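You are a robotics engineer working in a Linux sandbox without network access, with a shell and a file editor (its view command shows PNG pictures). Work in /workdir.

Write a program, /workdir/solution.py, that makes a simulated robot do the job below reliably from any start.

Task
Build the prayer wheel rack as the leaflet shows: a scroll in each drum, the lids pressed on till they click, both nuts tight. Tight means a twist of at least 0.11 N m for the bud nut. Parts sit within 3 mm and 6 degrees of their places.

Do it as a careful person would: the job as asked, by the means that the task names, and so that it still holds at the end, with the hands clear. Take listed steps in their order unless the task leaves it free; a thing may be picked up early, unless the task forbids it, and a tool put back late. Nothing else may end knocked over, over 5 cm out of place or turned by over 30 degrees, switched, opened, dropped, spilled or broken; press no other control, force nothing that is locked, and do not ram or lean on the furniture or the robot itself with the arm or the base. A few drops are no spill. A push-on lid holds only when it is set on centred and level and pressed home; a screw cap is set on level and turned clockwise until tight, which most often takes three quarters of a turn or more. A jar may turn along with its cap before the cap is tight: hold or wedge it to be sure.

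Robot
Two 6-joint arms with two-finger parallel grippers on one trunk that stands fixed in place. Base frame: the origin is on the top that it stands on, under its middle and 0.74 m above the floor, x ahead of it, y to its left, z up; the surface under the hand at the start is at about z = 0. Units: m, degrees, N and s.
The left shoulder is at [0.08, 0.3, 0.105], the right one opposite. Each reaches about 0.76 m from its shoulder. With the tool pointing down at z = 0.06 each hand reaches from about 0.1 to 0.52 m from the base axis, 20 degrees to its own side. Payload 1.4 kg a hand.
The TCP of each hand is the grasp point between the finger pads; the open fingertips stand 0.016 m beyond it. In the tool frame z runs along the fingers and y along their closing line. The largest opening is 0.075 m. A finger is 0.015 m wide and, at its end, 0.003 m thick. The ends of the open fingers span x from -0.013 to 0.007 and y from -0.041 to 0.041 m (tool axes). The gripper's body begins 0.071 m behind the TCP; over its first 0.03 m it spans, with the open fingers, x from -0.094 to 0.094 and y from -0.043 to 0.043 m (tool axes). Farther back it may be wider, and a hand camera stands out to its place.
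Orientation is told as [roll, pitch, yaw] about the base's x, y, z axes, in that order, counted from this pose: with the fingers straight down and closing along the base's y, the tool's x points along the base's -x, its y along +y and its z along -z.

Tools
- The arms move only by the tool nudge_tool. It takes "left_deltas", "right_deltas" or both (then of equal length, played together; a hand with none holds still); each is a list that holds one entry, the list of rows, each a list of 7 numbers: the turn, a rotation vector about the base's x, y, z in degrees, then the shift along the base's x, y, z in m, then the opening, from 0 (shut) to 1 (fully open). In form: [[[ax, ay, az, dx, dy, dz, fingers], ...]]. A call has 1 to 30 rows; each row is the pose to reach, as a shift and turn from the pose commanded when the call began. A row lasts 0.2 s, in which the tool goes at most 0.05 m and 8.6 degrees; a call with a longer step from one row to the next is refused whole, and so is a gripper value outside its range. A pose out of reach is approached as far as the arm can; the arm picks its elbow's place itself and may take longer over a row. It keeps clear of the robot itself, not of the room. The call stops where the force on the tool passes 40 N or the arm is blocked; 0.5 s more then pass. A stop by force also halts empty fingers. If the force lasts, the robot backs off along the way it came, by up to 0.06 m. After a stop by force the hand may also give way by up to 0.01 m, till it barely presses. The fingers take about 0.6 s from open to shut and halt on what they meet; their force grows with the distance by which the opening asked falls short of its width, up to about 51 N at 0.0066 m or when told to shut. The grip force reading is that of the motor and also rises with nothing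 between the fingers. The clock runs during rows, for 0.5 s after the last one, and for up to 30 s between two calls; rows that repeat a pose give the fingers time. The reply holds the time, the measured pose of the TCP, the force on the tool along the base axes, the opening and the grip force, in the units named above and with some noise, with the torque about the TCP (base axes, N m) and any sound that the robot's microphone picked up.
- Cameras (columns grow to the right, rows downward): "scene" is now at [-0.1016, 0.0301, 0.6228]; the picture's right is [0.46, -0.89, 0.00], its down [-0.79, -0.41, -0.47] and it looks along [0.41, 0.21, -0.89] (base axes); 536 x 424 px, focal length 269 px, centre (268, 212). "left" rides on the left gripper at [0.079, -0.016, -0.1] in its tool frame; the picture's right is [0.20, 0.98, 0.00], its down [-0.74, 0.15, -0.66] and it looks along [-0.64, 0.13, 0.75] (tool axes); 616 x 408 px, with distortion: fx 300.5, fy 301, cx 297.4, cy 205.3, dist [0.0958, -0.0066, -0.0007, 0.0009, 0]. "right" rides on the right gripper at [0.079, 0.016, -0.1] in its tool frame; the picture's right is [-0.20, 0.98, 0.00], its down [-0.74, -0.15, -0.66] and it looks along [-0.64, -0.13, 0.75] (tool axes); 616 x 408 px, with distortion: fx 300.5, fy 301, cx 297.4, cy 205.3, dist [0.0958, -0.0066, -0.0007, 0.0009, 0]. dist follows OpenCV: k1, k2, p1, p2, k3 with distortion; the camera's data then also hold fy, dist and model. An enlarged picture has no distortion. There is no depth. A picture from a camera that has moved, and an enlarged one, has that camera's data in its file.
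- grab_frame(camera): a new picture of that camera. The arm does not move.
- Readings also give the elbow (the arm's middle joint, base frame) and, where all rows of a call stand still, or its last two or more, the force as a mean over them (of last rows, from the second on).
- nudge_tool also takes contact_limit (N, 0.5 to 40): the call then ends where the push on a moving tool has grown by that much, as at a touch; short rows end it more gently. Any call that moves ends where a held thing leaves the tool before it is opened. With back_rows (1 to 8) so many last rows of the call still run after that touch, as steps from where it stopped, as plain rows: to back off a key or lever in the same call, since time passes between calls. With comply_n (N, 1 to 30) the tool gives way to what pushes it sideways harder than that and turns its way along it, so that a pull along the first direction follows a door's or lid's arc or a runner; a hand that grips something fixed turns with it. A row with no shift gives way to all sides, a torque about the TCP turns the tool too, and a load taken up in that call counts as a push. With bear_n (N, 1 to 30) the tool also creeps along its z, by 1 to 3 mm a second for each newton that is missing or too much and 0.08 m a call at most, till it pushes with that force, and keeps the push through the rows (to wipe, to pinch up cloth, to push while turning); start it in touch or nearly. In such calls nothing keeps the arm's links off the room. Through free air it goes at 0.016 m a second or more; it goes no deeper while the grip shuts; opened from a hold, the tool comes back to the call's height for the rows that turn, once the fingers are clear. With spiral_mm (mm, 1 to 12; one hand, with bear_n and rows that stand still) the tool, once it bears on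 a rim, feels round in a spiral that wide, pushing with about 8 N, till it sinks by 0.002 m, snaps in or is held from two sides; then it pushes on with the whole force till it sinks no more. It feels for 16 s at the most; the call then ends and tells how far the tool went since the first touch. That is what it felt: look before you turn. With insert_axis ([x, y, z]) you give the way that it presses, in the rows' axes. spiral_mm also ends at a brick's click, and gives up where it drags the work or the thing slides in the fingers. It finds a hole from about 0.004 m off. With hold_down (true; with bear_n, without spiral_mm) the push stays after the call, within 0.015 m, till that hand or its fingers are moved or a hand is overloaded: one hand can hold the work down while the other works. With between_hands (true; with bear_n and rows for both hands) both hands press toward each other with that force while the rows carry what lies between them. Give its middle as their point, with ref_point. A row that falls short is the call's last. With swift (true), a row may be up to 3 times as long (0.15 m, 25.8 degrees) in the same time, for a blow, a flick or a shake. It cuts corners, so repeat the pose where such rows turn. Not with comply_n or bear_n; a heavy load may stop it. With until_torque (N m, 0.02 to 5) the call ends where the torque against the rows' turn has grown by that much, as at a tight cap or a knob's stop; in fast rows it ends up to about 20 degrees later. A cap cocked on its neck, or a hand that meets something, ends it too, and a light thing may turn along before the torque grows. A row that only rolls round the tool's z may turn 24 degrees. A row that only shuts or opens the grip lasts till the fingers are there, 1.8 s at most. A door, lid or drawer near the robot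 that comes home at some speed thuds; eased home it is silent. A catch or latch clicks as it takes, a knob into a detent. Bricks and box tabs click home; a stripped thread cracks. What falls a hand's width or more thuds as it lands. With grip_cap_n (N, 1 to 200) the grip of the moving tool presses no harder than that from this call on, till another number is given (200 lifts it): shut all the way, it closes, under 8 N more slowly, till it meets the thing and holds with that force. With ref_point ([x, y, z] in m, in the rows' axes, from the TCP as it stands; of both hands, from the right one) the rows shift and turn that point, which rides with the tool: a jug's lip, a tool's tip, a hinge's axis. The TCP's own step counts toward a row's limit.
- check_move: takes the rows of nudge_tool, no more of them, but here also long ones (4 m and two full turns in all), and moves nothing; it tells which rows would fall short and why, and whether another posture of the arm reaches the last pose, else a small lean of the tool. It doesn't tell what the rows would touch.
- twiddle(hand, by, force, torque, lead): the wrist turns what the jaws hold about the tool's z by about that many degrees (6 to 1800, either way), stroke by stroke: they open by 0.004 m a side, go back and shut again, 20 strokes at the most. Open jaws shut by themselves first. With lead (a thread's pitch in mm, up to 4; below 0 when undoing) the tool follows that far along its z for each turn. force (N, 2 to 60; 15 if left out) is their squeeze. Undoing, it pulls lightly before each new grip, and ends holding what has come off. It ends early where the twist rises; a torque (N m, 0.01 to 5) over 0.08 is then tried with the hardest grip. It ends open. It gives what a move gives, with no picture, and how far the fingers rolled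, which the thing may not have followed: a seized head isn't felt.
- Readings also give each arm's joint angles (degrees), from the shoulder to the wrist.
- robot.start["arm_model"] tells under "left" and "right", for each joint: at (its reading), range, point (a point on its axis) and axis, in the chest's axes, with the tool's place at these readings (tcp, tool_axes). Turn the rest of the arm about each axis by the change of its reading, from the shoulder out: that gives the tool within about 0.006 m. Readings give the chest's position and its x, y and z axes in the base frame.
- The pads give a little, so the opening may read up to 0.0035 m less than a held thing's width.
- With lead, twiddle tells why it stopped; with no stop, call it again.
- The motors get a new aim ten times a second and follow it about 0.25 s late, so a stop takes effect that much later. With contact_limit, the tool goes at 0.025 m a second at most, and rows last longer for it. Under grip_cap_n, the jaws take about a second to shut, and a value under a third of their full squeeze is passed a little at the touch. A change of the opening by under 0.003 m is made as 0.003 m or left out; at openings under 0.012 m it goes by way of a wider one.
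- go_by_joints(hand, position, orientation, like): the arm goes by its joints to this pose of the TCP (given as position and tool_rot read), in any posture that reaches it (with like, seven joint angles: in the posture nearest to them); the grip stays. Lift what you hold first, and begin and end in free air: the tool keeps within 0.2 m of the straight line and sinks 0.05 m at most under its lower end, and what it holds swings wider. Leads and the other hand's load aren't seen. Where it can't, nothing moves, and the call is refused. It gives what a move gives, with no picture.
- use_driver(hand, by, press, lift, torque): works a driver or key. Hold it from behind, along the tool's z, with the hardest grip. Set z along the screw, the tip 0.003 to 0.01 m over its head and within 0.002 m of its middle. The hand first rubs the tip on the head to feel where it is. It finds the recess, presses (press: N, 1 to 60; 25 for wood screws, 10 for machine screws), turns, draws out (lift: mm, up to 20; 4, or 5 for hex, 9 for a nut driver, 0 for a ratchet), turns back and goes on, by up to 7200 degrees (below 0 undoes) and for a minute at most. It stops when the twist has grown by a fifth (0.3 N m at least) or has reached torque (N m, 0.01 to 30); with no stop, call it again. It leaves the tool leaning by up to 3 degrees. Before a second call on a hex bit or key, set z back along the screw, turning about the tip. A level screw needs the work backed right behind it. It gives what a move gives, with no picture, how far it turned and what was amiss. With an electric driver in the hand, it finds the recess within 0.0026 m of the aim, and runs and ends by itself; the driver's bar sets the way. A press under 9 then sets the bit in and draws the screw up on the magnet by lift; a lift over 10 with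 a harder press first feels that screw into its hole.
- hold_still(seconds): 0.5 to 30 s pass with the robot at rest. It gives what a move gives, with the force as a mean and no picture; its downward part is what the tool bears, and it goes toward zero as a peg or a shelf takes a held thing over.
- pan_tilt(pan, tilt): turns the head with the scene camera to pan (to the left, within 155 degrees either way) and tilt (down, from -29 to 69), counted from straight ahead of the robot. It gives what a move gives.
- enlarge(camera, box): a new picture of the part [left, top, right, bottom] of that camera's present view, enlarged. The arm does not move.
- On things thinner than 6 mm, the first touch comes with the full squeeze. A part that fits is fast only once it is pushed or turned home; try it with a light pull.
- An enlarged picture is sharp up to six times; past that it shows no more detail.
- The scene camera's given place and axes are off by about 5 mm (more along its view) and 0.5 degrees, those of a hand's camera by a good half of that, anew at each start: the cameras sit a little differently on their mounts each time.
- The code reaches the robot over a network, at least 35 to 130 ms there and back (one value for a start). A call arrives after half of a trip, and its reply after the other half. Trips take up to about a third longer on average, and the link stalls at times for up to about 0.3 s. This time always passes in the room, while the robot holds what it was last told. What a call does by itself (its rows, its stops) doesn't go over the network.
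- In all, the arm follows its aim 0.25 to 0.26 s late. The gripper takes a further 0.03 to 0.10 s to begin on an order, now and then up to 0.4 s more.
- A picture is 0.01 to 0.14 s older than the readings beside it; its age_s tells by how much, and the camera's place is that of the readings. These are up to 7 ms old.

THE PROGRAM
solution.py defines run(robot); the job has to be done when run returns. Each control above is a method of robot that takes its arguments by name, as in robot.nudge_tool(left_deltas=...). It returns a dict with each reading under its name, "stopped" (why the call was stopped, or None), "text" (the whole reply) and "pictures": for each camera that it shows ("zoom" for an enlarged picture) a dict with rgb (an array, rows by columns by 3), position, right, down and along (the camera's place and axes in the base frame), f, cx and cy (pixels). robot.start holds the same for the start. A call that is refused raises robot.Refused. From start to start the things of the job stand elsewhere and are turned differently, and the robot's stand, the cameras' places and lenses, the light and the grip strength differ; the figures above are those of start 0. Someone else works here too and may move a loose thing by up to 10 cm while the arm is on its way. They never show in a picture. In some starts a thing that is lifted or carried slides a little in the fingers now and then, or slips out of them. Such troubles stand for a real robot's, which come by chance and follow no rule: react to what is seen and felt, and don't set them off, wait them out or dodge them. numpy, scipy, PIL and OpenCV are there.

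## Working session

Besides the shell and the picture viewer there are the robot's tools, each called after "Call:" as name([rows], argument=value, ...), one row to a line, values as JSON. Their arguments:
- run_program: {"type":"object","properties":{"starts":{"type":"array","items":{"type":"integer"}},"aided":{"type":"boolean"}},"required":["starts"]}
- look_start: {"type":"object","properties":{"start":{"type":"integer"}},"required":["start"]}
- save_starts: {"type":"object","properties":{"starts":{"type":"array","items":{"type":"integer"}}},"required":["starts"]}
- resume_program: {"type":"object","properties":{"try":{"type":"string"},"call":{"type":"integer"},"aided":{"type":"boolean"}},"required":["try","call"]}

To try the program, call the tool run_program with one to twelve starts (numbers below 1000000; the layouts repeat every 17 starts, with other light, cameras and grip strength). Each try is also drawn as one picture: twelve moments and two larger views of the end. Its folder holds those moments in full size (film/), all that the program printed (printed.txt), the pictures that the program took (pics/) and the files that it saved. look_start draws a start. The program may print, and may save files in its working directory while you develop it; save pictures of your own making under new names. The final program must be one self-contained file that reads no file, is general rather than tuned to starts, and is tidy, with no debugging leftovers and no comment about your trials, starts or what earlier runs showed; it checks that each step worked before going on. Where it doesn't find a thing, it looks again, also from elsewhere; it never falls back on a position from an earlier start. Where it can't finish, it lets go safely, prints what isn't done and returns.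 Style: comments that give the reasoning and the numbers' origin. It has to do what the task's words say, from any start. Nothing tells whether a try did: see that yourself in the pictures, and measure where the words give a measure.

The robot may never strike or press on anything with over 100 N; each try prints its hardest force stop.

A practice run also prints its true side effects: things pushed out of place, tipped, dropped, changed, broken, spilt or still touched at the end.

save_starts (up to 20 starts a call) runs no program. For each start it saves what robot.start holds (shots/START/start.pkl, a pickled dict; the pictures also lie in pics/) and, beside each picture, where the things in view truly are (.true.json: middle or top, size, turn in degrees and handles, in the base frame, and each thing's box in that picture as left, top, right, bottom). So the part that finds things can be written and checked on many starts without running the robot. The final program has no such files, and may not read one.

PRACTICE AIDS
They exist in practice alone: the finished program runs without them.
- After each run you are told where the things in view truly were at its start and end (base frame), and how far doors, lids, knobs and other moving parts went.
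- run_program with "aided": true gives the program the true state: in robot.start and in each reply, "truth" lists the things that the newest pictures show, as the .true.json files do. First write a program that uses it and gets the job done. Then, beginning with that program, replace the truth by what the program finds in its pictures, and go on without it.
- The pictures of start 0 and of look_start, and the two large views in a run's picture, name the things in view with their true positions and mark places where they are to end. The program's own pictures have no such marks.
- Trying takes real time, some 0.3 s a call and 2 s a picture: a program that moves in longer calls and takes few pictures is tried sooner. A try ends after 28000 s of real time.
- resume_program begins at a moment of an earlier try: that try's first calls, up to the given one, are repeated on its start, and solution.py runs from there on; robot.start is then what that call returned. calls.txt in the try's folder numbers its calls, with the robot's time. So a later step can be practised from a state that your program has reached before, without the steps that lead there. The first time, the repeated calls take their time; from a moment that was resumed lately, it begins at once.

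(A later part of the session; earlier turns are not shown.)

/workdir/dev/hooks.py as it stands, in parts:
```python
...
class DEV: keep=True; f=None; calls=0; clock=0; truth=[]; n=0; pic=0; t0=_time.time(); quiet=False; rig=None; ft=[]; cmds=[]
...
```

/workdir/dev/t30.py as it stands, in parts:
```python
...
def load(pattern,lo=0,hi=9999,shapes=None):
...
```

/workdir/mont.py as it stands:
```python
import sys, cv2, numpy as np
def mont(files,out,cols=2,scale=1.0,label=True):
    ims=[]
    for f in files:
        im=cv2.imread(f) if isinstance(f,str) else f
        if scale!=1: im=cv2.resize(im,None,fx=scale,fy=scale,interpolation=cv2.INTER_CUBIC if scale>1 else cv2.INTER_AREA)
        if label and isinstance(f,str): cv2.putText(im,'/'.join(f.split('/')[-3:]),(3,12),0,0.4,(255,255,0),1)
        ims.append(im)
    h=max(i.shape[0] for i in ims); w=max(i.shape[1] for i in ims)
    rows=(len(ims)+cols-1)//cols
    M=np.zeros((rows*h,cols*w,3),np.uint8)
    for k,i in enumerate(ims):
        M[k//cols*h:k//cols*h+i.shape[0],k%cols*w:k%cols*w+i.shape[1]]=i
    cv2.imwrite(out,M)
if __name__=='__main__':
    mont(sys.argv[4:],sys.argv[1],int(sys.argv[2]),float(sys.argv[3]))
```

```bash
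cd /workdir; for n in 121 128; do grep -E "SPILL|SETBACK|MEND|MISSING|CONFIRM|TURN|TRUTH|set down|found.*tilt [1-9]|lost|explore|TEXT" runs/026_start$n/log.txt | sed 's/np.float64//g' | cut -c1-230 ; echo; done
```

```text
 117   88.4 SPILL nut 84 0.01 0.02 2.778224557417232 [0.4159 0.0557 0.047 ]
 128  105.2 lost nut [0.4292 0.063  0.1078]
 132  109.0 TEXT go_by_joints 
 137  115.4 lost scroll [ 0.3167 -0.4323  0.0185]
 137  115.4 lost lid [ 0.1629 -0.5771  0.013 ]
 138  115.4 found nut [0.388  0.0153 0.0165] tilt 51.5 heading -129
 147  122.0 found scroll [ 0.3164 -0.4317  0.0194] tilt 90 heading 131
 154  127.3 TRUTH {'name': 'bud nut', 'centre': [0.315, 0.106, 0.014], 'size': [0.026, 0.026, 0.027], 'yaw': 118.0, 'tilt': 0, 'foot_top_z': [0.0, 0.027]}
 154  127.3 TRUTH {'name': 'bud nut', 'centre': [0.392, 0.024, 0.01], 'size': [0.026, 0.026, 0.027], 'yaw': -26.0, 'tilt': 127, 'foot_top_z': [-0.01, 0.03]}
 154  127.3 TURN nut [0.3879 0.0154 0.0165] 51.5 left cost 0.93 take 0.76 slant 42 facing 0 end tilt 42
 154  127.3 TURN nut [0.3879 0.0154 0.0165] 51.5 right cost 1.81 take 0.22 slant -42 facing 1 end tilt -18
 165  138.3 CONFIRM nut 51.5 [((1.59), 128, 57, 0), ((1.58), 128, 57, 0), ((1.37), 90, 63, 0), ((1.37), 90, 59, 0), ((1.05), 90, -123, 0)]
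 165  138.3 found nut [0.393  0.0229 0.0094] tilt 128 heading 57
 165  138.3 SETBACK the nut lies another way up than it seemed from afar 
 168  144.2 TEXT go_by_joints 
 189  158.2 TRUTH {'name': 'bud nut', 'centre': [0.315, 0.106, 0.014], 'size': [0.026, 0.026, 0.027], 'yaw': 118.0, 'tilt': 0, 'foot_top_z': [0.0, 0.027]}
 189  158.2 TRUTH {'name': 'bud nut', 'centre': [0.392, 0.024, 0.01], 'size': [0.026, 0.026, 0.027], 'yaw': -26.0, 'tilt': 127, 'foot_top_z': [-0.01, 0.03]}
 189  158.2 TURN nut [0.393  0.0229 0.0094] 128 left cost 3.76 take 1.25 slant 96 facing 0 end tilt 42
 189  158.2 TURN nut [0.393  0.0229 0.0094] 128 right cost 4.44 take 0.41 slant 132 facing 0 end tilt 42
 200  168.9 CONFIRM nut 128 [((1.56), 0, 0, 0), ((1.54), 128, 58, 1), ((1.42), 51.5, 52, 0), ((1.4), 51.5, -124, 0), ((1.4), 128, 170, 0), ((1.4), 128, 118, 0)]
 218  185.6 set down nut [0.3618 0.     0.0164] off [ 1.78  0.   -0.21] tilt 54 rest 51.5 cost 3.90
 223  189.0 SETBACK the nut isn't where the move was planned 
 226  193.0 TEXT go_by_joints 
 246  205.7 TRUTH {'name': 'bud nut', 'centre': [0.315, 0.106, 0.014], 'size': [0.026, 0.026, 0.027], 'yaw': 118.0, 'tilt': 0, 'foot_top_z': [0.0, 0.027]}
 246  205.7 TRUTH {'name': 'bud nut', 'centre': [0.379, -0.014, 0.01], 'size': [0.026, 0.026, 0.027], 'yaw': -112.0, 'tilt': 127, 'foot_top_z': [-0.01, 0.03]}
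 246  205.7 TURN nut [ 0.3768 -0.0114  0.0166] 51.5 left cost 1.81 take 0.66 slant 60 facing 0 end tilt 42
 246  205.7 TURN nut [ 0.3768 -0.0114  0.0166] 51.5 right cost 0.72 take 0.55 slant 42 facing 0 end tilt 42
 259  218.2 CONFIRM nut 51.5 [((1.62), 51.5, 162, 0), ((1.61), 51.5, 166, 0), ((1.47), 128, -87, 0), ((1.44), 51.5, 100, 0), ((1.42), 128, -41, 0), ((1.42), 0, 0, 0)]
 259  218.2 found nut [ 0.3696 -0.0099  0.0166] tilt 51.5 heading 162
 259  218.2 SETBACK the nut lies another way up than it seemed from afar 
 262  223.8 TEXT go_by_joints 
 282  237.4 TRUTH {'name': 'bud nut', 'centre': [0.315, 0.106, 0.014], 'size': [0.026, 0.026, 0.027], 'yaw': 118.0, 'tilt': 0, 'foot_top_z': [0.0, 0.027]}
 282  237.4 TRUTH {'name': 'bud nut', 'centre': [0.379, -0.014, 0.01], 'size': [0.026, 0.026, 0.027], 'yaw': -112.0, 'tilt': 127, 'foot_top_z': [-0.01, 0.03]}
 282  237.4 TURN nut [ 0.3696 -0.0099  0.0166] 51.5 left cost 1.63 take 0.81 slant -30 facing 1 end tilt -30
 282  237.4 TURN nut [ 0.3696 -0.0099  0.0166] 51.5 right cost 1.52 take 1.35 slant 42 facing 0 end tilt 42
 295  252.3 CONFIRM nut 51.5 [((1.59), 128, -15, 0), ((1.58), 128, -15, 0), ((1.35), 90, -17, 0), ((1.28), 90, -149, 0), ((1.26), 90, -150, 0), ((1.26), 128, 125, 0)]
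 295  252.3 found nut [ 0.3786 -0.0125  0.0094] tilt 128 heading -15
 295  252.3 SETBACK the nut lies another way up than it seemed from afar 
 298  258.0 TEXT go_by_joints 
 320  275.5 TRUTH {'name': 'bud nut', 'centre': [0.315, 0.106, 0.014], 'size': [0.026, 0.026, 0.027], 'yaw': 118.0, 'tilt': 0, 'foot_top_z': [0.0, 0.027]}
 320  275.5 TRUTH {'name': 'bud nut', 'centre': [0.379, -0.014, 0.01], 'size': [0.026, 0.026, 0.027], 'yaw': -112.0, 'tilt': 127, 'foot_top_z': [-0.01, 0.03]}
 320  275.5 TURN nut [ 0.3786 -0.0125  0.0094] 128 left cost 4.87 take 0.77 slant 132 facing 0 end tilt 42
 320  275.5 TURN nut [ 0.3786 -0.0125  0.0094] 128 right cost 5.48 take 1.45 slant 132 facing 0 end tilt 42
 331  284.3 CONFIRM nut 128 [((1.42), 128, -30, 1), ((1.39), 51.5, 122, 0), ((1.37), 90, -12, 0), ((1.37), 0, 0, 0), ((1.37), 128, -66, 0)]
 349  301.3 set down nut [ 0.1194 -0.0044  0.0137] off [-0.56 -4.43  0.45] tilt 90 rest 90.0 cost 5.65
 354  304.5 TRUTH {'name': 'bud nut', 'centre': [0.315, 0.106, 0.014], 'size': [0.026, 0.026, 0.027], 'yaw': 118.0, 'tilt': 0, 'foot_top_z': [0.0, 0.027]}
 354  304.5 TRUTH {'name': 'bud nut', 'centre': [0.117, -0.003, 0.013], 'size': [0.026, 0.026, 0.027], 'yaw': -161.0, 'tilt': 84, 'foot_top_z': [-0.005, 0.031]}
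 354  304.5 TURN nut [ 0.1178 -0.0046  0.013 ] 90.0 left cost 2.43 take 0.39 slant 78 facing 0 end tilt 42
 354  304.5 TURN nut [ 0.1178 -0.0046  0.013 ] 90.0 right cost 2.76 take 0.20 slant -66 facing 1 end tilt -12
 365  311.5 CONFIRM nut 90.0 [((1.38), 90, -74, 1), ((1.35), 90, -74, 1)]
 391  331.2 set down nut [ 0.1203 -0.0032  0.0174] off [ 0.4  -3.31  0.39] tilt 30 rest 0.0 cost 1.72
 417  355.3 SPILL drum 84 0.01 0 0.10795071343713888 [0.2381 0.1926 0.0389]
 426  370.2 lost drum [0.2465 0.2173 0.1037]
 430  374.0 TEXT go_by_joints 
 436  381.0 found drum [0.2347 0.1956 0.0268] tilt 90 heading -96
 448  390.0 lost scroll [ 0.317  -0.4313  0.0194]
 451  390.0 TRUTH {'name': 'wheel drum', 'centre': [0.234, 0.197, 0.026], 'size': [0.052, 0.051, 0.048], 'yaw': -6.0, 'tilt': 90, 'foot_top_z': [-0.007, 0.059]}
 451  390.0 TRUTH {'name': 'wheel drum', 'centre': [0.242, -0.011, 0.024], 'size': [0.052, 0.051, 0.048], 'yaw': 130.0, 'tilt': 0, 'foot_top_z': [0.0, 0.048]}
 451  390.0 TRUTH {'name': 'wheel drum', 'centre': [0.349, -0.507, 0.024], 'size': [0.052, 0.051, 0.048], 'yaw': -57.0, 'tilt': 0, 'foot_top_z': [0.0, 0.048]}
 451  390.0 TURN drum [0.2347 0.1956 0.0268] 90 left cost 1.88 take 0.39 slant 66 facing 0 end tilt 42
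 451  390.0 TURN drum [0.2347 0.1956 0.0268] 90 right cost 2.11 take 0.07 slant -48 facing 1 end tilt -30
 462  400.9 CONFIRM drum 90 [((1.17), 90, -96, 1), ((1.08), 90, -97, 1), ((1.08), 90, 83, 0), ((1.07), 90, 85, 0)]
 480  420.8 set down drum [0.2717 0.0582 0.0301] off [ 1.76 -2.03 -0.65] tilt 18 rest 0 cost 1.28
 485  423.6 TRUTH {'name': 'wheel drum', 'centre': [0.27, 0.059, 0.024], 'size': [0.052, 0.051, 0.048], 'yaw': 59.0, 'tilt': 0, 'foot_top_z': [0.0, 0.048]}
 485  423.6 TRUTH {'name': 'wheel drum', 'centre': [0.242, -0.011, 0.024], 'size': [0.052, 0.051, 0.048], 'yaw': 130.0, 'tilt': 0, 'foot_top_z': [0.0, 0.048]}
 485  423.6 TRUTH {'name': 'wheel drum', 'centre': [0.349, -0.507, 0.024], 'size': [0.052, 0.051, 0.048], 'yaw': -57.0, 'tilt': 0, 'foot_top_z': [0.0, 0.048]}
 499  436.7 CONFIRM drum 0 [((1.49), 0, 0, 1), ((1.38), 180, 0, 0)]
 505  442.1 MENDED drum
 505  442.1 TRUTH {'name': 'wheel drum', 'centre': [0.27, 0.059, 0.024], 'size': [0.052, 0.051, 0.048], 'yaw': 59.0, 'tilt': 0, 'foot_top_z': [0.0, 0.048]}
 505  442.1 TRUTH {'name': 'wheel drum', 'centre': [0.242, -0.011, 0.024], 'size': [0.052, 0.051, 0.048], 'yaw': 130.0, 'tilt': 0, 'foot_top_z': [0.0, 0.048]}
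 505  442.1 TRUTH {'name': 'wheel drum', 'centre': [0.349, -0.507, 0.024], 'size': [0.052, 0.051, 0.048], 'yaw': -57.0, 'tilt': 0, 'foot_top_z': [0.0, 0.048]}
 523  455.4 SPILL bush 84 0.005 0.04 0.34180923540784636 [0.4108 0.0499 0.0607]
 532  469.2 lost bush [0.4229 0.0616 0.1095]
 536  472.9 TEXT go_by_joints 
 559  491.5 TRUTH {'name': 'bearing bush', 'centre': [0.417, 0.061, 0.054], 'size': [0.02, 0.02, 0.009], 'yaw': 142.0, 'tilt': 83, 'foot_top_z': [0.04, 0.067]}
 559  491.5 TRUTH {'name': 'bearing bush', 'centre': [0.374, 0.187, 0.005], 'size': [0.02, 0.02, 0.009], 'yaw': -33.0, 'tilt': 0, 'foot_top_z': [0.0, 0.009]}
 559  491.5 TRUTH {'name': 'bearing bush', 'centre': [0.412, -0.23, 0.005], 'size': [0.02, 0.02, 0.009], 'yaw': 46.0, 'tilt': 0, 'foot_top_z': [0.0, 0.009]}
 570  500.8 CONFIRM bush 0 [((1.81), 0, 0, 1), ((1.38), 90, 37, 0), ((1.37), 90, 36, 0)]
 576  505.4 MENDED bush
 576  505.4 TRUTH {'name': 'bearing bush', 'centre': [0.417, 0.061, 0.054], 'size': [0.02, 0.02, 0.009], 'yaw': 142.0, 'tilt': 83, 'foot_top_z': [0.04, 0.067]}
 576  505.4 TRUTH {'name': 'bearing bush', 'centre': [0.374, 0.187, 0.005], 'size': [0.02, 0.02, 0.009], 'yaw': -33.0, 'tilt': 0, 'foot_top_z': [0.0, 0.009]}
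 576  505.4 TRUTH {'name': 'bearing bush', 'centre': [0.412, -0.23, 0.005], 'size': [0.02, 0.02, 0.009], 'yaw': 46.0, 'tilt': 0, 'foot_top_z': [0.0, 0.009]}
 616  533.1 SPILL lid 115 0.01 0.08 0.18749668654972088 [0.4096 0.102  0.109 ]
 627  551.4 lost lid [0.4214 0.1223 0.1713]
 631  555.1 TEXT go_by_joints 
 660  571.2 found lid [ 0.1637 -0.5721  0.0129] tilt 180 heading 0
 663  571.2 explore [0.3  0.06 0.  ] 2.099125651823035 ['lid']
 670  588.1 explore [ 0.16 -0.49  0.  ] 0.811725912972321 ['lid']
 680  602.4 explore [ 0.25 -0.02  0.  ] 0.38662254347427 ['lid']
 685  608.2 found lid [0.1743 0.1912 0.015 ] tilt 138 heading 98
 685  608.2 TRUTH {'name': 'drum lid', 'centre': [0.184, 0.106, 0.013], 'size': [0.054, 0.051, 0.026], 'yaw': 73.0, 'tilt': 0, 'foot_top_z': [0.0, 0.026]}
 685  608.2 TRUTH {'name': 'drum lid', 'centre': [0.037, -0.56, 0.013], 'size': [0.054, 0.051, 0.026], 'yaw': -60.0, 'tilt': 0, 'foot_top_z': [0.0, 0.026]}
 685  608.2 TRUTH {'name': 'drum lid', 'centre': [0.163, -0.574, 0.013], 'size': [0.054, 0.051, 0.026], 'yaw': -35.0, 'tilt': 0, 'foot_top_z': [0.0, 0.026]}
 685  608.2 TURN lid [ 0.1633 -0.5751  0.0129] 180 left cost inf take inf slant -180 facing 0 end tilt 42
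 685  608.2 TURN lid [ 0.1633 -0.5751  0.0129] 180 right cost 6.16 take 0.05 slant -180 facing 6 end tilt 42
 696  620.2 CONFIRM lid 180 [((1.6), 180, 0, 1), ((1.57), 0, 0, 0)]
 716  639.7 set down lid [0.4198 0.1211 0.0154] off [-0.2194  0.9375  0.3241] tilt 138 rest 138 cost 7.46
 720  642.6 lost lid [0.4198 0.1209 0.015 ]
 720  642.6 SETBACK the lid isn't seen where it was 
 723  646.4 TEXT go_by_joints 
 728  652.7 lost scroll [ 0.3163 -0.4336  0.0185]
 729  652.7 found lid [0.4103 0.1248 0.013 ] tilt 180 heading -0
 737  657.1 found scroll [ 0.3157 -0.4332  0.0194] tilt 90 heading 131
 746  661.8 TRUTH {'name': 'drum lid', 'centre': [0.184, 0.106, 0.013], 'size': [0.054, 0.051, 0.026], 'yaw': 73.0, 'tilt': 0, 'foot_top_z': [0.0, 0.026]}
 746  661.8 TRUTH {'name': 'drum lid', 'centre': [0.037, -0.56, 0.013], 'size': [0.054, 0.051, 0.026], 'yaw': -60.0, 'tilt': 0, 'foot_top_z': [0.0, 0.026]}
 746  661.8 TRUTH {'name': 'drum lid', 'centre': [0.163, -0.574, 0.013], 'size': [0.054, 0.051, 0.026], 'yaw': -35.0, 'tilt': 0, 'foot_top_z': [0.0, 0.026]}
 746  661.8 TURN lid [0.1744 0.1911 0.015 ] 138 left cost 6.17 take 0.13 slant -138 facing 1 end tilt 0
 746  661.8 TURN lid [0.1744 0.1911 0.015 ] 138 right cost 6.36 take 0.23 slant 174 facing 0 end tilt 36
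 750  669.4 lost lid [0.1744 0.1911 0.015 ]
 750  669.4 SETBACK the lid isn't seen where it was 
 753  673.0 TEXT go_by_joints 
 774  689.1 lost scroll [ 0.3157 -0.4332  0.0194]
 782  689.1 explore [ 0.33 -0.43  0.  ] 5.643931004306687 ['lid']
 789  701.3 explore [0.18 0.18 0.  ] 3.009957109344335 ['lid']
 797  713.4 explore [ 0.37 -0.53  0.  ] 2.571742709520676 ['lid']
 806  722.2 explore [0.18 0.18 0.  ] 2.581274068951074 ['lid']
 814  731.4 explore [ 0.26 -0.01  0.  ] 0.838400824317649 ['lid']
 821  740.9 explore [0.43 0.14 0.  ] 0.3912796343644795 ['lid']
 831  749.4 explore [ 0.35 -0.51  0.  ] 0.31382435095361805 ['lid']
 841  758.4 explore [0.18 0.18 0.  ] 0.14091214395198473 ['lid']
 849  767.7 TRUTH {'name': 'drum lid', 'centre': [0.184, 0.106, 0.013], 'size': [0.054, 0.051, 0.026], 'yaw': 73.0, 'tilt': 0, 'foot_top_z': [0.0, 0.026]}
 849  767.7 TRUTH {'name': 'drum lid', 'centre': [0.037, -0.56, 0.013], 'size': [0.054, 0.051, 0.026], 'yaw': -60.0, 'tilt': 0, 'foot_top_z': [0.0, 0.026]}
 849  767.7 TRUTH {'name': 'drum lid', 'centre': [0.163, -0.574, 0.013], 'size': [0.054, 0.051, 0.026], 'yaw': -35.0, 'tilt': 0, 'foot_top_z': [0.0, 0.026]}
 849  767.7 MISSING lid
 870  785.8 SPILL scroll 84 0.01 0 0.08897640785553503 [0.2599 0.1627 0.0395]
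 883  807.0 lost scroll [0.2714 0.1809 0.0862]
 887  810.9 TEXT go_by_joints 
 892  818.1 lost scroll [ 0.3157 -0.4333  0.0185]
 893  818.1 found scroll [0.2638 0.1807 0.0194] tilt 90 heading 60
 901  824.0 found scroll [ 0.3161 -0.4329  0.0194] tilt 90 heading 131
 911  831.0 TRUTH {'name': 'paper scroll', 'centre': [0.398, -0.124, 0.019], 'size': [0.039, 0.039, 0.037], 'yaw': 126.0, 'tilt': 0, 'foot_top_z': [0.0, 0.037]}
 911  831.0 TRUTH {'name': 'paper scroll', 'centre': [0.334, -0.604, 0.019], 'size': [0.039, 0.039, 0.037], 'yaw': 180.0, 'tilt': 0, 'foot_top_z': [0.0, 0.037]}
 911  831.0 TRUTH {'name': 'paper scroll', 'centre': [0.317, -0.43, 0.019], 'size': [0.039, 0.039, 0.037], 'yaw': -20.0, 'tilt': 0, 'foot_top_z': [0.0, 0.037]}
 911  831.0 TURN scroll [0.2638 0.1807 0.0194] 90 left cost 1.78 take 1.03 slant 48 facing 0 end tilt 42
 911  831.0 TURN scroll [0.2638 0.1807 0.0194] 90 right cost 1.93 take 0.09 slant 132 facing 0 end tilt -30
 922  841.8 CONFIRM scroll 90 [((1.75), 90, 60, 1), ((1.75), 90, 60, 1), ((1.25), 90, -30, 0), ((1.24), 90, 150, 0)]
 940  859.7 set down scroll [0.2734 0.1789 0.0193] off [ 3.53 -1.2  -1.01] tilt 6 rest 0 cost 0.75
 945  862.5 TRUTH {'name': 'paper scroll', 'centre': [0.398, -0.124, 0.019], 'size': [0.039, 0.039, 0.037], 'yaw': 126.0, 'tilt': 0, 'foot_top_z': [0.0, 0.037]}
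 945  862.5 TRUTH {'name': 'paper scroll', 'centre': [0.334, -0.604, 0.019], 'size': [0.039, 0.039, 0.037], 'yaw': 180.0, 'tilt': 0, 'foot_top_z': [0.0, 0.037]}
 945  862.5 TRUTH {'name': 'paper scroll', 'centre': [0.317, -0.43, 0.019], 'size': [0.039, 0.039, 0.037], 'yaw': -20.0, 'tilt': 0, 'foot_top_z': [0.0, 0.037]}
 945  862.5 TURN scroll [ 0.3161 -0.4331  0.0194] 90 left cost inf take inf slant -180 facing 0 end tilt 0
 945  862.5 TURN scroll [ 0.3161 -0.4331  0.0194] 90 right cost 4.43 take 1.49 slant -72 facing 1 end tilt -36
 959  875.4 CONFIRM scroll 90 []
 961  878.1 SETBACK the right arm fell short 
 964  881.8 TEXT go_by_joints 
 990  896.1 TRUTH {'name': 'paper scroll', 'centre': [0.398, -0.124, 0.019], 'size': [0.039, 0.039, 0.037], 'yaw': 126.0, 'tilt': 0, 'foot_top_z': [0.0, 0.037]}
 990  896.1 TRUTH {'name': 'paper scroll', 'centre': [0.334, -0.604, 0.019], 'size': [0.039, 0.039, 0.037], 'yaw': 180.0, 'tilt': 0, 'foot_top_z': [0.0, 0.037]}
 990  896.1 TRUTH {'name': 'paper scroll', 'centre': [0.317, -0.43, 0.019], 'size': [0.039, 0.039, 0.037], 'yaw': -20.0, 'tilt': 0, 'foot_top_z': [0.0, 0.037]}
 990  896.1 TURN scroll [ 0.3166 -0.4343  0.0193] 90 left cost inf take inf slant -180 facing 0 end tilt 0
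 990  896.1 TURN scroll [ 0.3166 -0.4343  0.0193] 90 right cost 3.17 take 1.31 slant -102 facing 1 end tilt 42
< truncated lines 152-167 >
...[0.039, 0.039, 0.037], 'yaw': -20.0, 'tilt': 0, 'foot_top_z': [0.0, 0.037]}
1048  943.8 TURN scroll [ 0.316  -0.433   0.0194] 90 left cost inf take inf slant -180 facing 0 end tilt 0
1048  943.8 TURN scroll [ 0.316  -0.433   0.0194] 90 right cost 7.92 take 5.33 slant -66 facing 1 end tilt -30
1056  953.9 lost scroll [ 0.3153 -0.4329  0.0193]
1056  953.9 SETBACK the scroll isn't seen where it was 
1059  957.5 TEXT go_by_joints 
1084  973.3 TRUTH {'name': 'paper scroll', 'centre': [0.398, -0.124, 0.019], 'size': [0.039, 0.039, 0.037], 'yaw': 126.0, 'tilt': 0, 'foot_top_z': [0.0, 0.037]}
1084  973.3 TRUTH {'name': 'paper scroll', 'centre': [0.334, -0.604, 0.019], 'size': [0.039, 0.039, 0.037], 'yaw': 180.0, 'tilt': 0, 'foot_top_z': [0.0, 0.037]}
1084  973.3 TRUTH {'name': 'paper scroll', 'centre': [0.317, -0.43, 0.019], 'size': [0.039, 0.039, 0.037], 'yaw': -20.0, 'tilt': 0, 'foot_top_z': [0.0, 0.037]}
1099  987.4 CONFIRM scroll 0 [((1.79), 0, 0, 1), ((1.15), 90, 73, 0), ((1.12), 90, 55, 0)]
1126 1006.7 CONFIRM scroll 0 [((1.73), 0, 0, 1)]
1132 1011.4 MENDED scroll
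1132 1011.4 TRUTH {'name': 'paper scroll', 'centre': [0.398, -0.124, 0.019], 'size': [0.039, 0.039, 0.037], 'yaw': 126.0, 'tilt': 0, 'foot_top_z': [0.0, 0.037]}
1132 1011.4 TRUTH {'name': 'paper scroll', 'centre': [0.334, -0.604, 0.019], 'size': [0.039, 0.039, 0.037], 'yaw': 180.0, 'tilt': 0, 'foot_top_z': [0.0, 0.037]}
1132 1011.4 TRUTH {'name': 'paper scroll', 'centre': [0.317, -0.43, 0.019], 'size': [0.039, 0.039, 0.037], 'yaw': -20.0, 'tilt': 0, 'foot_top_z': [0.0, 0.037]}
1135 1013.9 TEXT go_by_joints 

  60   31.8 lost nut [0.301  0.4179 0.0135]
 118   82.2 CONFIRM nut 0 [((1.53), 51.5, -103, 0), ((1.53), 0, 0, 1), ((1.51), 51.5, 165, 0), ((1.49), 51.5, 168, 0), ((1.48), 51.5, -147, 0), ((1.4), 128, -23, 0)]
 127   89.6 SPILL nut 30 0.12 0 0.0011528439808940435 [ 0.2969 -0.1142  0.1396]
 133   99.3 TEXT nudge_tool left joints allow a turn about the tool's z of: [120.0, -120.0] | heard: thud
 136  103.8 lost nut [ 0.3012 -0.1253  0.1927]
 144  111.5 found nut [ 0.3377 -0.1829  0.013 ] tilt 90 heading 70
 189  123.0 TRUTH {'name': 'bud nut', 'centre': [0.339, -0.179, 0.013], 'size': [0.026, 0.026, 0.027], 'yaw': -4.0, 'tilt': 84, 'foot_top_z': [-0.005, 0.031]}
 189  123.0 TRUTH {'name': 'bud nut', 'centre': [0.264, -0.186, 0.014], 'size': [0.026, 0.026, 0.027], 'yaw': 67.0, 'tilt': 0, 'foot_top_z': [0.0, 0.027]}
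 189  123.0 TURN nut [ 0.3378 -0.183   0.013 ] 90 left cost inf take inf slant -180 facing 0 end tilt 42
 189  123.0 TURN nut [ 0.3378 -0.183   0.013 ] 90 right cost inf take inf slant -180 facing 0 end tilt 42
 189  123.0 SETBACK no arm can get at the nut that has fallen over 
 241  142.9 TRUTH {'name': 'bud nut', 'centre': [0.339, -0.179, 0.013], 'size': [0.026, 0.026, 0.027], 'yaw': -4.0, 'tilt': 84, 'foot_top_z': [-0.005, 0.031]}
 241  142.9 TRUTH {'name': 'bud nut', 'centre': [0.264, -0.186, 0.014], 'size': [0.026, 0.026, 0.027], 'yaw': 67.0, 'tilt': 0, 'foot_top_z': [0.0, 0.027]}
 241  142.9 TURN nut [ 0.3377 -0.1829  0.013 ] 90 left cost inf take inf slant -180 facing 0 end tilt 42
 241  142.9 TURN nut [ 0.3377 -0.1829  0.013 ] 90 right cost inf take inf slant -180 facing 0 end tilt 42
 241  142.9 SETBACK no arm can get at the nut that has fallen over 
 290  159.9 TRUTH {'name': 'bud nut', 'centre': [0.339, -0.179, 0.013], 'size': [0.026, 0.026, 0.027], 'yaw': -4.0, 'tilt': 84, 'foot_top_z': [-0.005, 0.031]}
 290  159.9 TRUTH {'name': 'bud nut', 'centre': [0.264, -0.186, 0.014], 'size': [0.026, 0.026, 0.027], 'yaw': 67.0, 'tilt': 0, 'foot_top_z': [0.0, 0.027]}
 290  159.9 TURN nut [ 0.3376 -0.1829  0.013 ] 90 left cost inf take inf slant -180 facing 0 end tilt 42
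 290  159.9 TURN nut [ 0.3376 -0.1829  0.013 ] 90 right cost inf take inf slant -180 facing 0 end tilt 42
 290  159.9 SETBACK no arm can get at the nut that has fallen over 
 339  177.5 TRUTH {'name': 'bud nut', 'centre': [0.339, -0.179, 0.013], 'size': [0.026, 0.026, 0.027], 'yaw': -4.0, 'tilt': 84, 'foot_top_z': [-0.005, 0.031]}
 339  177.5 TRUTH {'name': 'bud nut', 'centre': [0.264, -0.186, 0.014], 'size': [0.026, 0.026, 0.027], 'yaw': 67.0, 'tilt': 0, 'foot_top_z': [0.0, 0.027]}
 339  177.5 TURN nut [ 0.3376 -0.1829  0.013 ] 90 left cost inf take inf slant -180 facing 0 end tilt 42
 339  177.5 TURN nut [ 0.3376 -0.1829  0.013 ] 90 right cost inf take inf slant -180 facing 0 end tilt 42
 339  177.5 SETBACK no arm can get at the nut that has fallen over 
 387  194.6 TRUTH {'name': 'bud nut', 'centre': [0.339, -0.179, 0.013], 'size': [0.026, 0.026, 0.027], 'yaw': -4.0, 'tilt': 84, 'foot_top_z': [-0.005, 0.031]}
 387  194.6 TRUTH {'name': 'bud nut', 'centre': [0.264, -0.186, 0.014], 'size': [0.026, 0.026, 0.027], 'yaw': 67.0, 'tilt': 0, 'foot_top_z': [0.0, 0.027]}
 387  194.6 TURN nut [ 0.3376 -0.1829  0.013 ] 90 left cost inf take inf slant -180 facing 0 end tilt 42
 387  194.6 TURN nut [ 0.3376 -0.1829  0.013 ] 90 right cost inf take inf slant -180 facing 0 end tilt 42
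 387  194.6 SETBACK no arm can get at the nut that has fallen over 
 431  212.9 TRUTH {'name': 'bud nut', 'centre': [0.339, -0.179, 0.013], 'size': [0.026, 0.026, 0.027], 'yaw': -4.0, 'tilt': 84, 'foot_top_z': [-0.005, 0.031]}
 431  212.9 TRUTH {'name': 'bud nut', 'centre': [0.264, -0.186, 0.014], 'size': [0.026, 0.026, 0.027], 'yaw': 67.0, 'tilt': 0, 'foot_top_z': [0.0, 0.027]}
 431  212.9 TURN nut [ 0.3376 -0.1829  0.013 ] 90 left cost inf take inf slant -180 facing 0 end tilt 42
 431  212.9 TURN nut [ 0.3376 -0.1829  0.013 ] 90 right cost inf take inf slant -180 facing 0 end tilt 42
 431  212.9 SETBACK no arm can get at the nut that has fallen over 
 449  229.8 SPILL bush 0 stand 0 1.329043380904289 [0.3553 0.1824 0.0548]
 458  239.7 lost bush [0.3585 0.1819 0.093 ]
 462  243.3 TEXT go_by_joints 
 512  258.5 TRUTH {'name': 'bearing bush', 'centre': [0.357, 0.186, 0.031], 'size': [0.02, 0.02, 0.009], 'yaw': 85.0, 'tilt': 0, 'foot_top_z': [0.026, 0.035]}
 512  258.5 TRUTH {'name': 'bearing bush', 'centre': [0.206, -0.298, 0.005], 'size': [0.02, 0.02, 0.009], 'yaw': -87.0, 'tilt': 0, 'foot_top_z': [0.0, 0.009]}
 523  272.9 CONFIRM bush 0 [((1.76), 0, 0, 1), ((1.52), 90, 5, 0), ((1.52), 90, 14, 0)]
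 529  277.3 MENDED bush
 529  277.3 TRUTH {'name': 'bearing bush', 'centre': [0.357, 0.186, 0.031], 'size': [0.02, 0.02, 0.009], 'yaw': 85.0, 'tilt': 0, 'foot_top_z': [0.026, 0.035]}
 529  277.3 TRUTH {'name': 'bearing bush', 'centre': [0.206, -0.298, 0.005], 'size': [0.02, 0.02, 0.009], 'yaw': -87.0, 'tilt': 0, 'foot_top_z': [0.0, 0.009]}
 550  295.1 SPILL lid 60 0.12 0 0.007639103447607312 [0.4072 0.0459 0.1525]
 556  301.4 TEXT nudge_tool right joints allow a turn about the tool's z of: [110.0, -120.0] | heard: thud
 559  305.3 lost lid [0.4211 0.0624 0.2124]
 563  308.6 TEXT go_by_joints 
 568  315.4 found lid [0.523  0.1181 0.015 ] tilt 138 heading 32
 613  328.8 TRUTH {'name': 'drum lid', 'centre': [0.157, 0.305, 0.013], 'size': [0.054, 0.051, 0.026], 'yaw': 135.0, 'tilt': 0, 'foot_top_z': [0.0, 0.026]}
 613  328.8 TRUTH {'name': 'drum lid', 'centre': [0.512, 0.12, 0.024], 'size': [0.054, 0.051, 0.026], 'yaw': 166.0, 'tilt': 49, 'foot_top_z': [-0.01, 0.058]}
 613  328.8 TURN lid [0.523  0.1181 0.015 ] 138 left cost inf take inf slant -180 facing 0 end tilt 42
 613  328.8 TURN lid [0.523  0.1181 0.015 ] 138 right cost inf take inf slant -180 facing 0 end tilt 42
 613  328.8 SETBACK no arm can get at the lid that has fallen over 
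 653  343.6 TRUTH {'name': 'drum lid', 'centre': [0.512, 0.12, 0.024], 'size': [0.054, 0.051, 0.026], 'yaw': 166.0, 'tilt': 49, 'foot_top_z': [-0.01, 0.058]}
 653  343.6 TRUTH {'name': 'drum lid', 'centre': [0.392, -0.366, 0.013], 'size': [0.054, 0.051, 0.026], 'yaw': -1.0, 'tilt': 0, 'foot_top_z': [0.0, 0.026]}
 653  343.6 TURN lid [0.523  0.1181 0.015 ] 138 left cost inf take inf slant -180 facing 0 end tilt 42
 653  343.6 TURN lid [0.523  0.1181 0.015 ] 138 right cost inf take inf slant -180 facing 0 end tilt 42
 653  343.6 SETBACK no arm can get at the lid that has fallen over 
 695  361.5 TRUTH {'name': 'drum lid', 'centre': [0.157, 0.305, 0.013], 'size': [0.054, 0.051, 0.026], 'yaw': 135.0, 'tilt': 0, 'foot_top_z': [0.0, 0.026]}
 695  361.5 TRUTH {'name': 'drum lid', 'centre': [0.512, 0.12, 0.024], 'size': [0.054, 0.051, 0.026], 'yaw': 166.0, 'tilt': 49, 'foot_top_z': [-0.01, 0.058]}
 695  361.5 TURN lid [0.523  0.1181 0.015 ] 138 left cost inf take inf slant -180 facing 0 end tilt 42
 695  361.5 TURN lid [0.523  0.1181 0.015 ] 138 right cost inf take inf slant -180 facing 0 end tilt 42
 695  361.5 SETBACK no arm can get at the lid that has fallen over 
 738  375.3 TRUTH {'name': 'drum lid', 'centre': [0.512, 0.12, 0.024], 'size': [0.054, 0.051, 0.026], 'yaw': 166.0, 'tilt': 49, 'foot_top_z': [-0.01, 0.058]}
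 738  375.3 TRUTH {'name': 'drum lid', 'centre': [0.392, -0.366, 0.013], 'size': [0.054, 0.051, 0.026], 'yaw': -1.0, 'tilt': 0, 'foot_top_z': [0.0, 0.026]}
 738  375.3 TURN lid [0.523  0.1181 0.015 ] 138 left cost inf take inf slant -180 facing 0 end tilt 42
 738  375.3 TURN lid [0.523  0.1181 0.015 ] 138 right cost inf take inf slant -180 facing 0 end tilt 42
 738  375.3 SETBACK no arm can get at the lid that has fallen over 
 787  396.0 TRUTH {'name': 'drum lid', 'centre': [0.157, 0.305, 0.013], 'size': [0.054, 0.051, 0.026], 'yaw': 135.0, 'tilt': 0, 'foot_top_z': [0.0, 0.026]}
 787  396.0 TRUTH {'name': 'drum lid', 'centre': [0.512, 0.12, 0.024], 'size': [0.054, 0.051, 0.026], 'yaw': 166.0, 'tilt': 49, 'foot_top_z': [-0.01, 0.058]}
 787  396.0 TURN lid [0.523  0.1181 0.015 ] 138 left cost inf take inf slant -180 facing 0 end tilt 42
 787  396.0 TURN lid [0.523  0.1181 0.015 ] 138 right cost inf take inf slant -180 facing 0 end tilt 42
 787  396.0 SETBACK no arm can get at the lid that has fallen over 
 835  412.3 TRUTH {'name': 'drum lid', 'centre': [0.512, 0.12, 0.024], 'size': [0.054, 0.051, 0.026], 'yaw': 166.0, 'tilt': 49, 'foot_top_z': [-0.01, 0.058]}
 835  412.3 TRUTH {'name': 'drum lid', 'centre': [0.392, -0.366, 0.013], 'size': [0.054, 0.051, 0.026], 'yaw': -1.0, 'tilt': 0, 'foot_top_z': [0.0, 0.026]}
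 835  412.3 TURN lid [0.523  0.1181 0.015 ] 138 left cost inf take inf slant -180 facing 0 end tilt 42
 835  412.3 TURN lid [0.523  0.1181 0.015 ] 138 right cost inf take inf slant -180 facing 0 end tilt 42
 835  412.3 SETBACK no arm can get at the lid that has fallen over 
 853  432.2 SPILL drum 85 0.01 0 0.18053024591574718 [0.4089 0.0475 0.0398]
 862  446.7 lost drum [0.4273 0.0664 0.102 ]
 866  450.4 TEXT go_by_joints 
 871  456.9 found drum [0.4181 0.0415 0.0268] tilt 90 heading -132
 916  471.2 TRUTH {'name': 'wheel drum', 'centre': [0.452, 0.339, 0.024], 'size': [0.052, 0.051, 0.048], 'yaw': -170.0, 'tilt': 0, 'foot_top_z': [0.0, 0.048]}
 916  471.2 TRUTH {'name': 'wheel drum', 'centre': [0.418, 0.046, 0.026], 'size': [0.052, 0.051, 0.048], 'yaw': -42.0, 'tilt': 90, 'foot_top_z': [-0.001, 0.054]}
 916  471.2 TURN drum [0.4181 0.0415 0.0268] 90 left cost 3.15 take 1.00 slant 84 facing 0 end tilt 42
 916  471.2 TURN drum [0.4181 0.0415 0.0268] 90 right cost 4.13 take 0.06 slant 108 facing 0 end tilt 18
 943  503.5 set down drum [ 0.3302 -0.0915  0.0341] off [ 0.33 -1.67 -0.41] tilt 36 rest 0 cost 1.85
 947  506.7 lost drum [ 0.3303 -0.0917  0.024 ]
 947  506.7 SETBACK in flip CRASH Traceback (most recent call last): |   File "solution.py", line 2344, in exercise |     advance(rig,KINDS[name],0) |     ~~~~~~~^^^^^^^^^^^^^^^^^^^ |   File "solution.py", line 2146, in advance | 
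 950  510.5 TEXT go_by_joints 
 956  516.6 found drum [ 0.3093 -0.0593  0.0244] tilt 180 heading -0
1000  528.5 TRUTH {'name': 'wheel drum', 'centre': [0.452, 0.339, 0.024], 'size': [0.052, 0.051, 0.048], 'yaw': -170.0, 'tilt': 0, 'foot_top_z': [0.0, 0.048]}
1000  528.5 TRUTH {'name': 'wheel drum', 'centre': [0.33, -0.085, 0.035], 'size': [0.052, 0.051, 0.048], 'yaw': -65.0, 'tilt': 143, 'foot_top_z': [-0.001, 0.071]}
1000  528.5 TURN drum [ 0.3093 -0.0593  0.0244] 180 left cost 5.79 take 1.24 slant 138 facing 26 end tilt 42
1000  528.5 TURN drum [ 0.3093 -0.0593  0.0244] 180 right cost 5.38 take 0.91 slant 138 facing 19 end tilt 42
1017  548.2 CONFIRM drum 180 [((1.55), 180, 0, 1), ((1.45), 0, 0, 0)]
1019  551.2 SETBACK the right arm fell short 
1022  555.0 TEXT go_by_joints 
1073  575.0 TRUTH {'name': 'wheel drum', 'centre': [0.452, 0.339, 0.024], 'size': [0.052, 0.051, 0.048], 'yaw': -170.0, 'tilt': 0, 'foot_top_z': [0.0, 0.048]}
1073  575.0 TRUTH {'name': 'wheel drum', 'centre': [0.33, -0.085, 0.035], 'size': [0.052, 0.051, 0.048], 'yaw': -65.0, 'tilt': 143, 'foot_top_z': [-0.001, 0.071]}
1073  575.0 TURN drum [ 0.309  -0.0591  0.0245] 180 left cost 5.80 take 1.24 slant 138 facing 26 end tilt 42
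1073  575.0 TURN drum [ 0.309  -0.0591  0.0245] 180 right cost 5.55 take 0.78 slant 144 facing 3 end tilt 42
1100  606.5 set down drum [0.3616 0.001  0.0301] off [ 1.52  0.99 -0.96] tilt 102 rest 90 cost 6.19
1105  609.4 TRUTH {'name': 'wheel drum', 'centre': [0.208, 0.428, 0.024], 'size': [0.052, 0.051, 0.048], 'yaw': 9.0, 'tilt': 0, 'foot_top_z': [0.0, 0.048]}
1105  609.4 TRUTH {'name': 'wheel drum', 'centre': [0.452, 0.339, 0.024], 'size': [0.052, 0.051, 0.048], 'yaw': -170.0, 'tilt': 0, 'foot_top_z': [0.0, 0.048]}
1105  609.4 TRUTH {'name': 'wheel drum', 'centre': [0.361, 0.007, 0.026], 'size': [0.052, 0.051, 0.048], 'yaw': -29.0, 'tilt': 90, 'foot_top_z': [-0.005, 0.057]}
1105  609.4 TURN drum [0.3638 0.0035 0.0269] 90 left cost 2.29 take 0.99 slant 60 facing 0 end tilt 42
1105  609.4 TURN drum [0.3638 0.0035 0.0269] 90 right cost 3.35 take 0.94 slant 84 facing 0 end tilt 42
1121  628.8 CONFIRM drum 90 [((1.36), 90, -120, 0), ((1.36), 90, 60, 1), ((1.36), 90, 60, 1), ((1.36), 90, -120, 0)]
1139  645.3 set down drum [ 0.3601 -0.0009  0.0291] off [ 0.11 -0.96 -1.59] tilt 18 rest 0 cost 1.17
1144  648.2 TRUTH {'name': 'wheel drum', 'centre': [0.208, 0.428, 0.024], 'size': [0.052, 0.051, 0.048], 'yaw': 9.0, 'tilt': 0, 'foot_top_z': [0.0, 0.048]}
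1144  648.2 TRUTH {'name': 'wheel drum', 'centre': [0.452, 0.339, 0.024], 'size': [0.052, 0.051, 0.048], 'yaw': -170.0, 'tilt': 0, 'foot_top_z': [0.0, 0.048]}
1144  648.2 TRUTH {'name': 'wheel drum', 'centre': [0.36, 0.003, 0.024], 'size': [0.052, 0.051, 0.048], 'yaw': 169.0, 'tilt': 0, 'foot_top_z': [0.0, 0.048]}
1155  653.4 CONFIRM drum 0 [((1.64), 0, 0, 1), ((1.55), 180, 0, 0)]
1161  659.7 MENDED drum
1161  659.7 TRUTH {'name': 'wheel drum', 'centre': [0.208, 0.428, 0.024], 'size': [0.052, 0.051, 0.048], 'yaw': 9.0, 'tilt': 0, 'foot_top_z': [0.0, 0.048]}
1161  659.7 TRUTH {'name': 'wheel drum', 'centre': [0.452, 0.339, 0.024], 'size': [0.052, 0.051, 0.048], 'yaw': -170.0, 'tilt': 0, 'foot_top_z': [0.0, 0.048]}
1161  659.7 TRUTH {'name': 'wheel drum', 'centre': [0.36, 0.003, 0.024], 'size': [0.052, 0.051, 0.048], 'yaw': 169.0, 'tilt': 0, 'foot_top_z': [0.0, 0.048]}
1164  662.2 TEXT go_by_joints 
```

```bash
cd /workdir; ./sg 026_start121 132 150 | cut -c1-200; ls runs/026_start121/pics | sed -n 1,400p | tr '\n' ' ' | cut -c1-1500; sed -n 130,140p runs/026_start121/calls.txt | cut -c1-150
```

```text
 132 109.0 TEXT go_by_joints 
000_left.json 000_left.png 000_right.json 000_right.png 000_scene.json 000_scene.png 001_left.json 001_left.png 004_right.json 004_right.png 013_scene.json 013_scene.png 014_zoom.json 014_zoom.png 015_zoom.json 015_zoom.png 016_zoom.json 016_zoom.png 017_zoom.json 017_zoom.png 018_zoom.json 018_zoom.png 019_zoom.json 019_zoom.png 020_zoom.json 020_zoom.png 021_zoom.json 021_zoom.png 022_zoom.json 022_zoom.png 023_zoom.json 023_zoom.png 024_zoom.json 024_zoom.png 026_zoom.json 026_zoom.png 027_zoom.json 027_zoom.png 028_zoom.json 028_zoom.png 029_zoom.json 029_zoom.png 031_scene.json 031_scene.png 032_zoom.json 032_zoom.png 033_zoom.json 033_zoom.png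 034_zoom.json 034_zoom.png 035_zoom.json 035_zoom.png 036_zoom.json 036_zoom.png 037_zoom.json 037_zoom.png 038_zoom.json 038_zoom.png 039_zoom.json 039_zoom.png 040_zoom.json 040_zoom.png 041_zoom.json 041_zoom.png 042_zoom.json 042_zoom.png 043_zoom.json 043_zoom.png 046_scene.json 046_scene.png 047_zoom.json 047_zoom.png 048_zoom.json 048_zoom.png 053_left.json 053_left.png 057_left.json 057_left.png 062_left.json 062_left.png 063_scene.json 063_scene.png 064_zoom.json 064_zoom.png 072_right.json 072_right.png 077_right.json 077_right.png 082_right.json 082_right.png 084_scene.json 084_scene.png 085_zoom.json 085_zoom.png 089_left.json 089_left.png 090_zoom.json 090_zoom.png 091_zoom.json 091_zoom.png 092_right.json 092_right.png 094_zoom.json 094_zoom.png 095_zoom.json 095_zoom.png 096_zoom.json 096_zoom.png 1000_zoom.json 100
130 106.3 s check_move
131 108.2 s nudge_tool
132 109.0 s go_by_joints
133 109.5 s check_move
134 109.6 s check_move
135 115.4 s nudge_tool
136 115.5 s grab_frame
137 115.6 s enlarge
138 115.8 s enlarge
139 117.6 s enlarge
140 118.3 s enlarge
```

View /workdir/runs/026_start121/film.png

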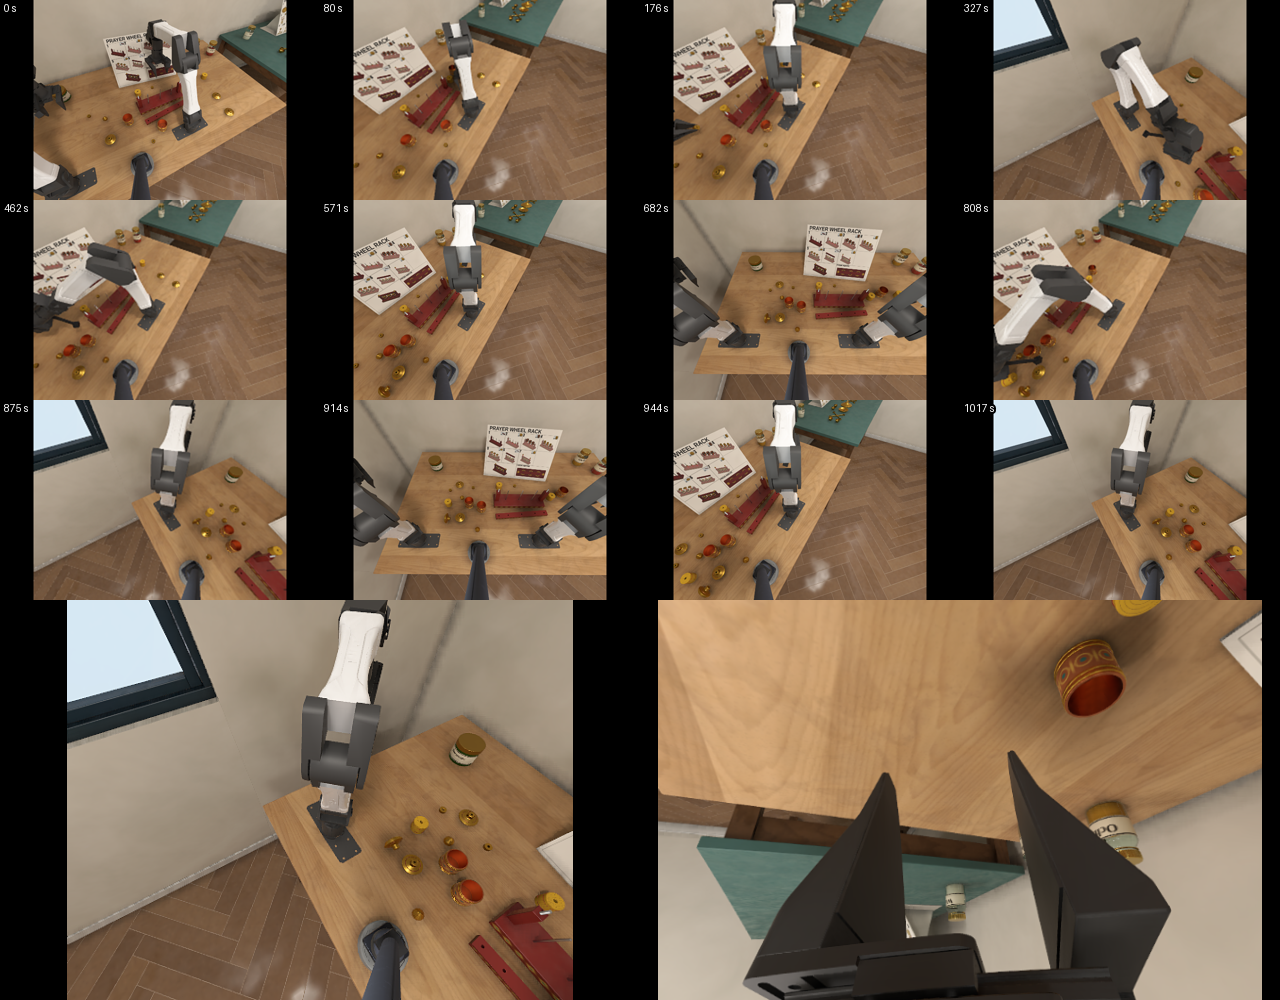

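```bash
cd /workdir; ls runs/026_start121/ck | sort -n | tr '\n' ' '; ls runs/026_start121/pics | grep -E "^(13[0-9]|14[0-9]|55[0-9]|56[0-9]|57[0-9])_.*png" | tr '\n' ' '; cat > /tmp/t.py <<'E'
exec(open('/workdir/dev/lib.py').read())
import gzip
DEV.quiet=True
def pic(run,name):
    j=json.load(open(f'/workdir/runs/{run}/pics/{name}.json')); return j
print(pic('026_start121','136_scene'))
E
python /tmp/t.py
```

```text
87.pkl.gz 128.pkl.gz 154.pkl.gz 189.pkl.gz 246.pkl.gz 282.pkl.gz 320.pkl.gz 354.pkl.gz 396.pkl.gz 426.pkl.gz 451.pkl.gz 485.pkl.gz 505.pkl.gz 532.pkl.gz 559.pkl.gz 576.pkl.gz 627.pkl.gz 685.pkl.gz 746.pkl.gz 849.pkl.gz 883.pkl.gz 911.pkl.gz 945.pkl.gz 990.pkl.gz 1019.pkl.gz 1048.pkl.gz 1084.pkl.gz 551_right.png 552_zoom.png 556_right.png 557_zoom.png 575_scene.png 576_zoom.png 577_zoom.png 578_zoom.png 579_zoom.png Traceback (most recent call last):
  File "/tmp/t.py", line 6, in <module>
    print(pic('026_start121','136_scene'))
          ~~~^^^^^^^^^^^^^^^^^^^^^^^^^^^^
  File "/tmp/t.py", line 5, in pic
    j=json.load(open(f'/workdir/runs/{run}/pics/{name}.json')); return j
                ~~~~^^^^^^^^^^^^^^^^^^^^^^^^^^^^^^^^^^^^^^^^^
FileNotFoundError: [Errno 2] No such file or directory: '/workdir/runs/026_start121/pics/136_scene.json'
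```

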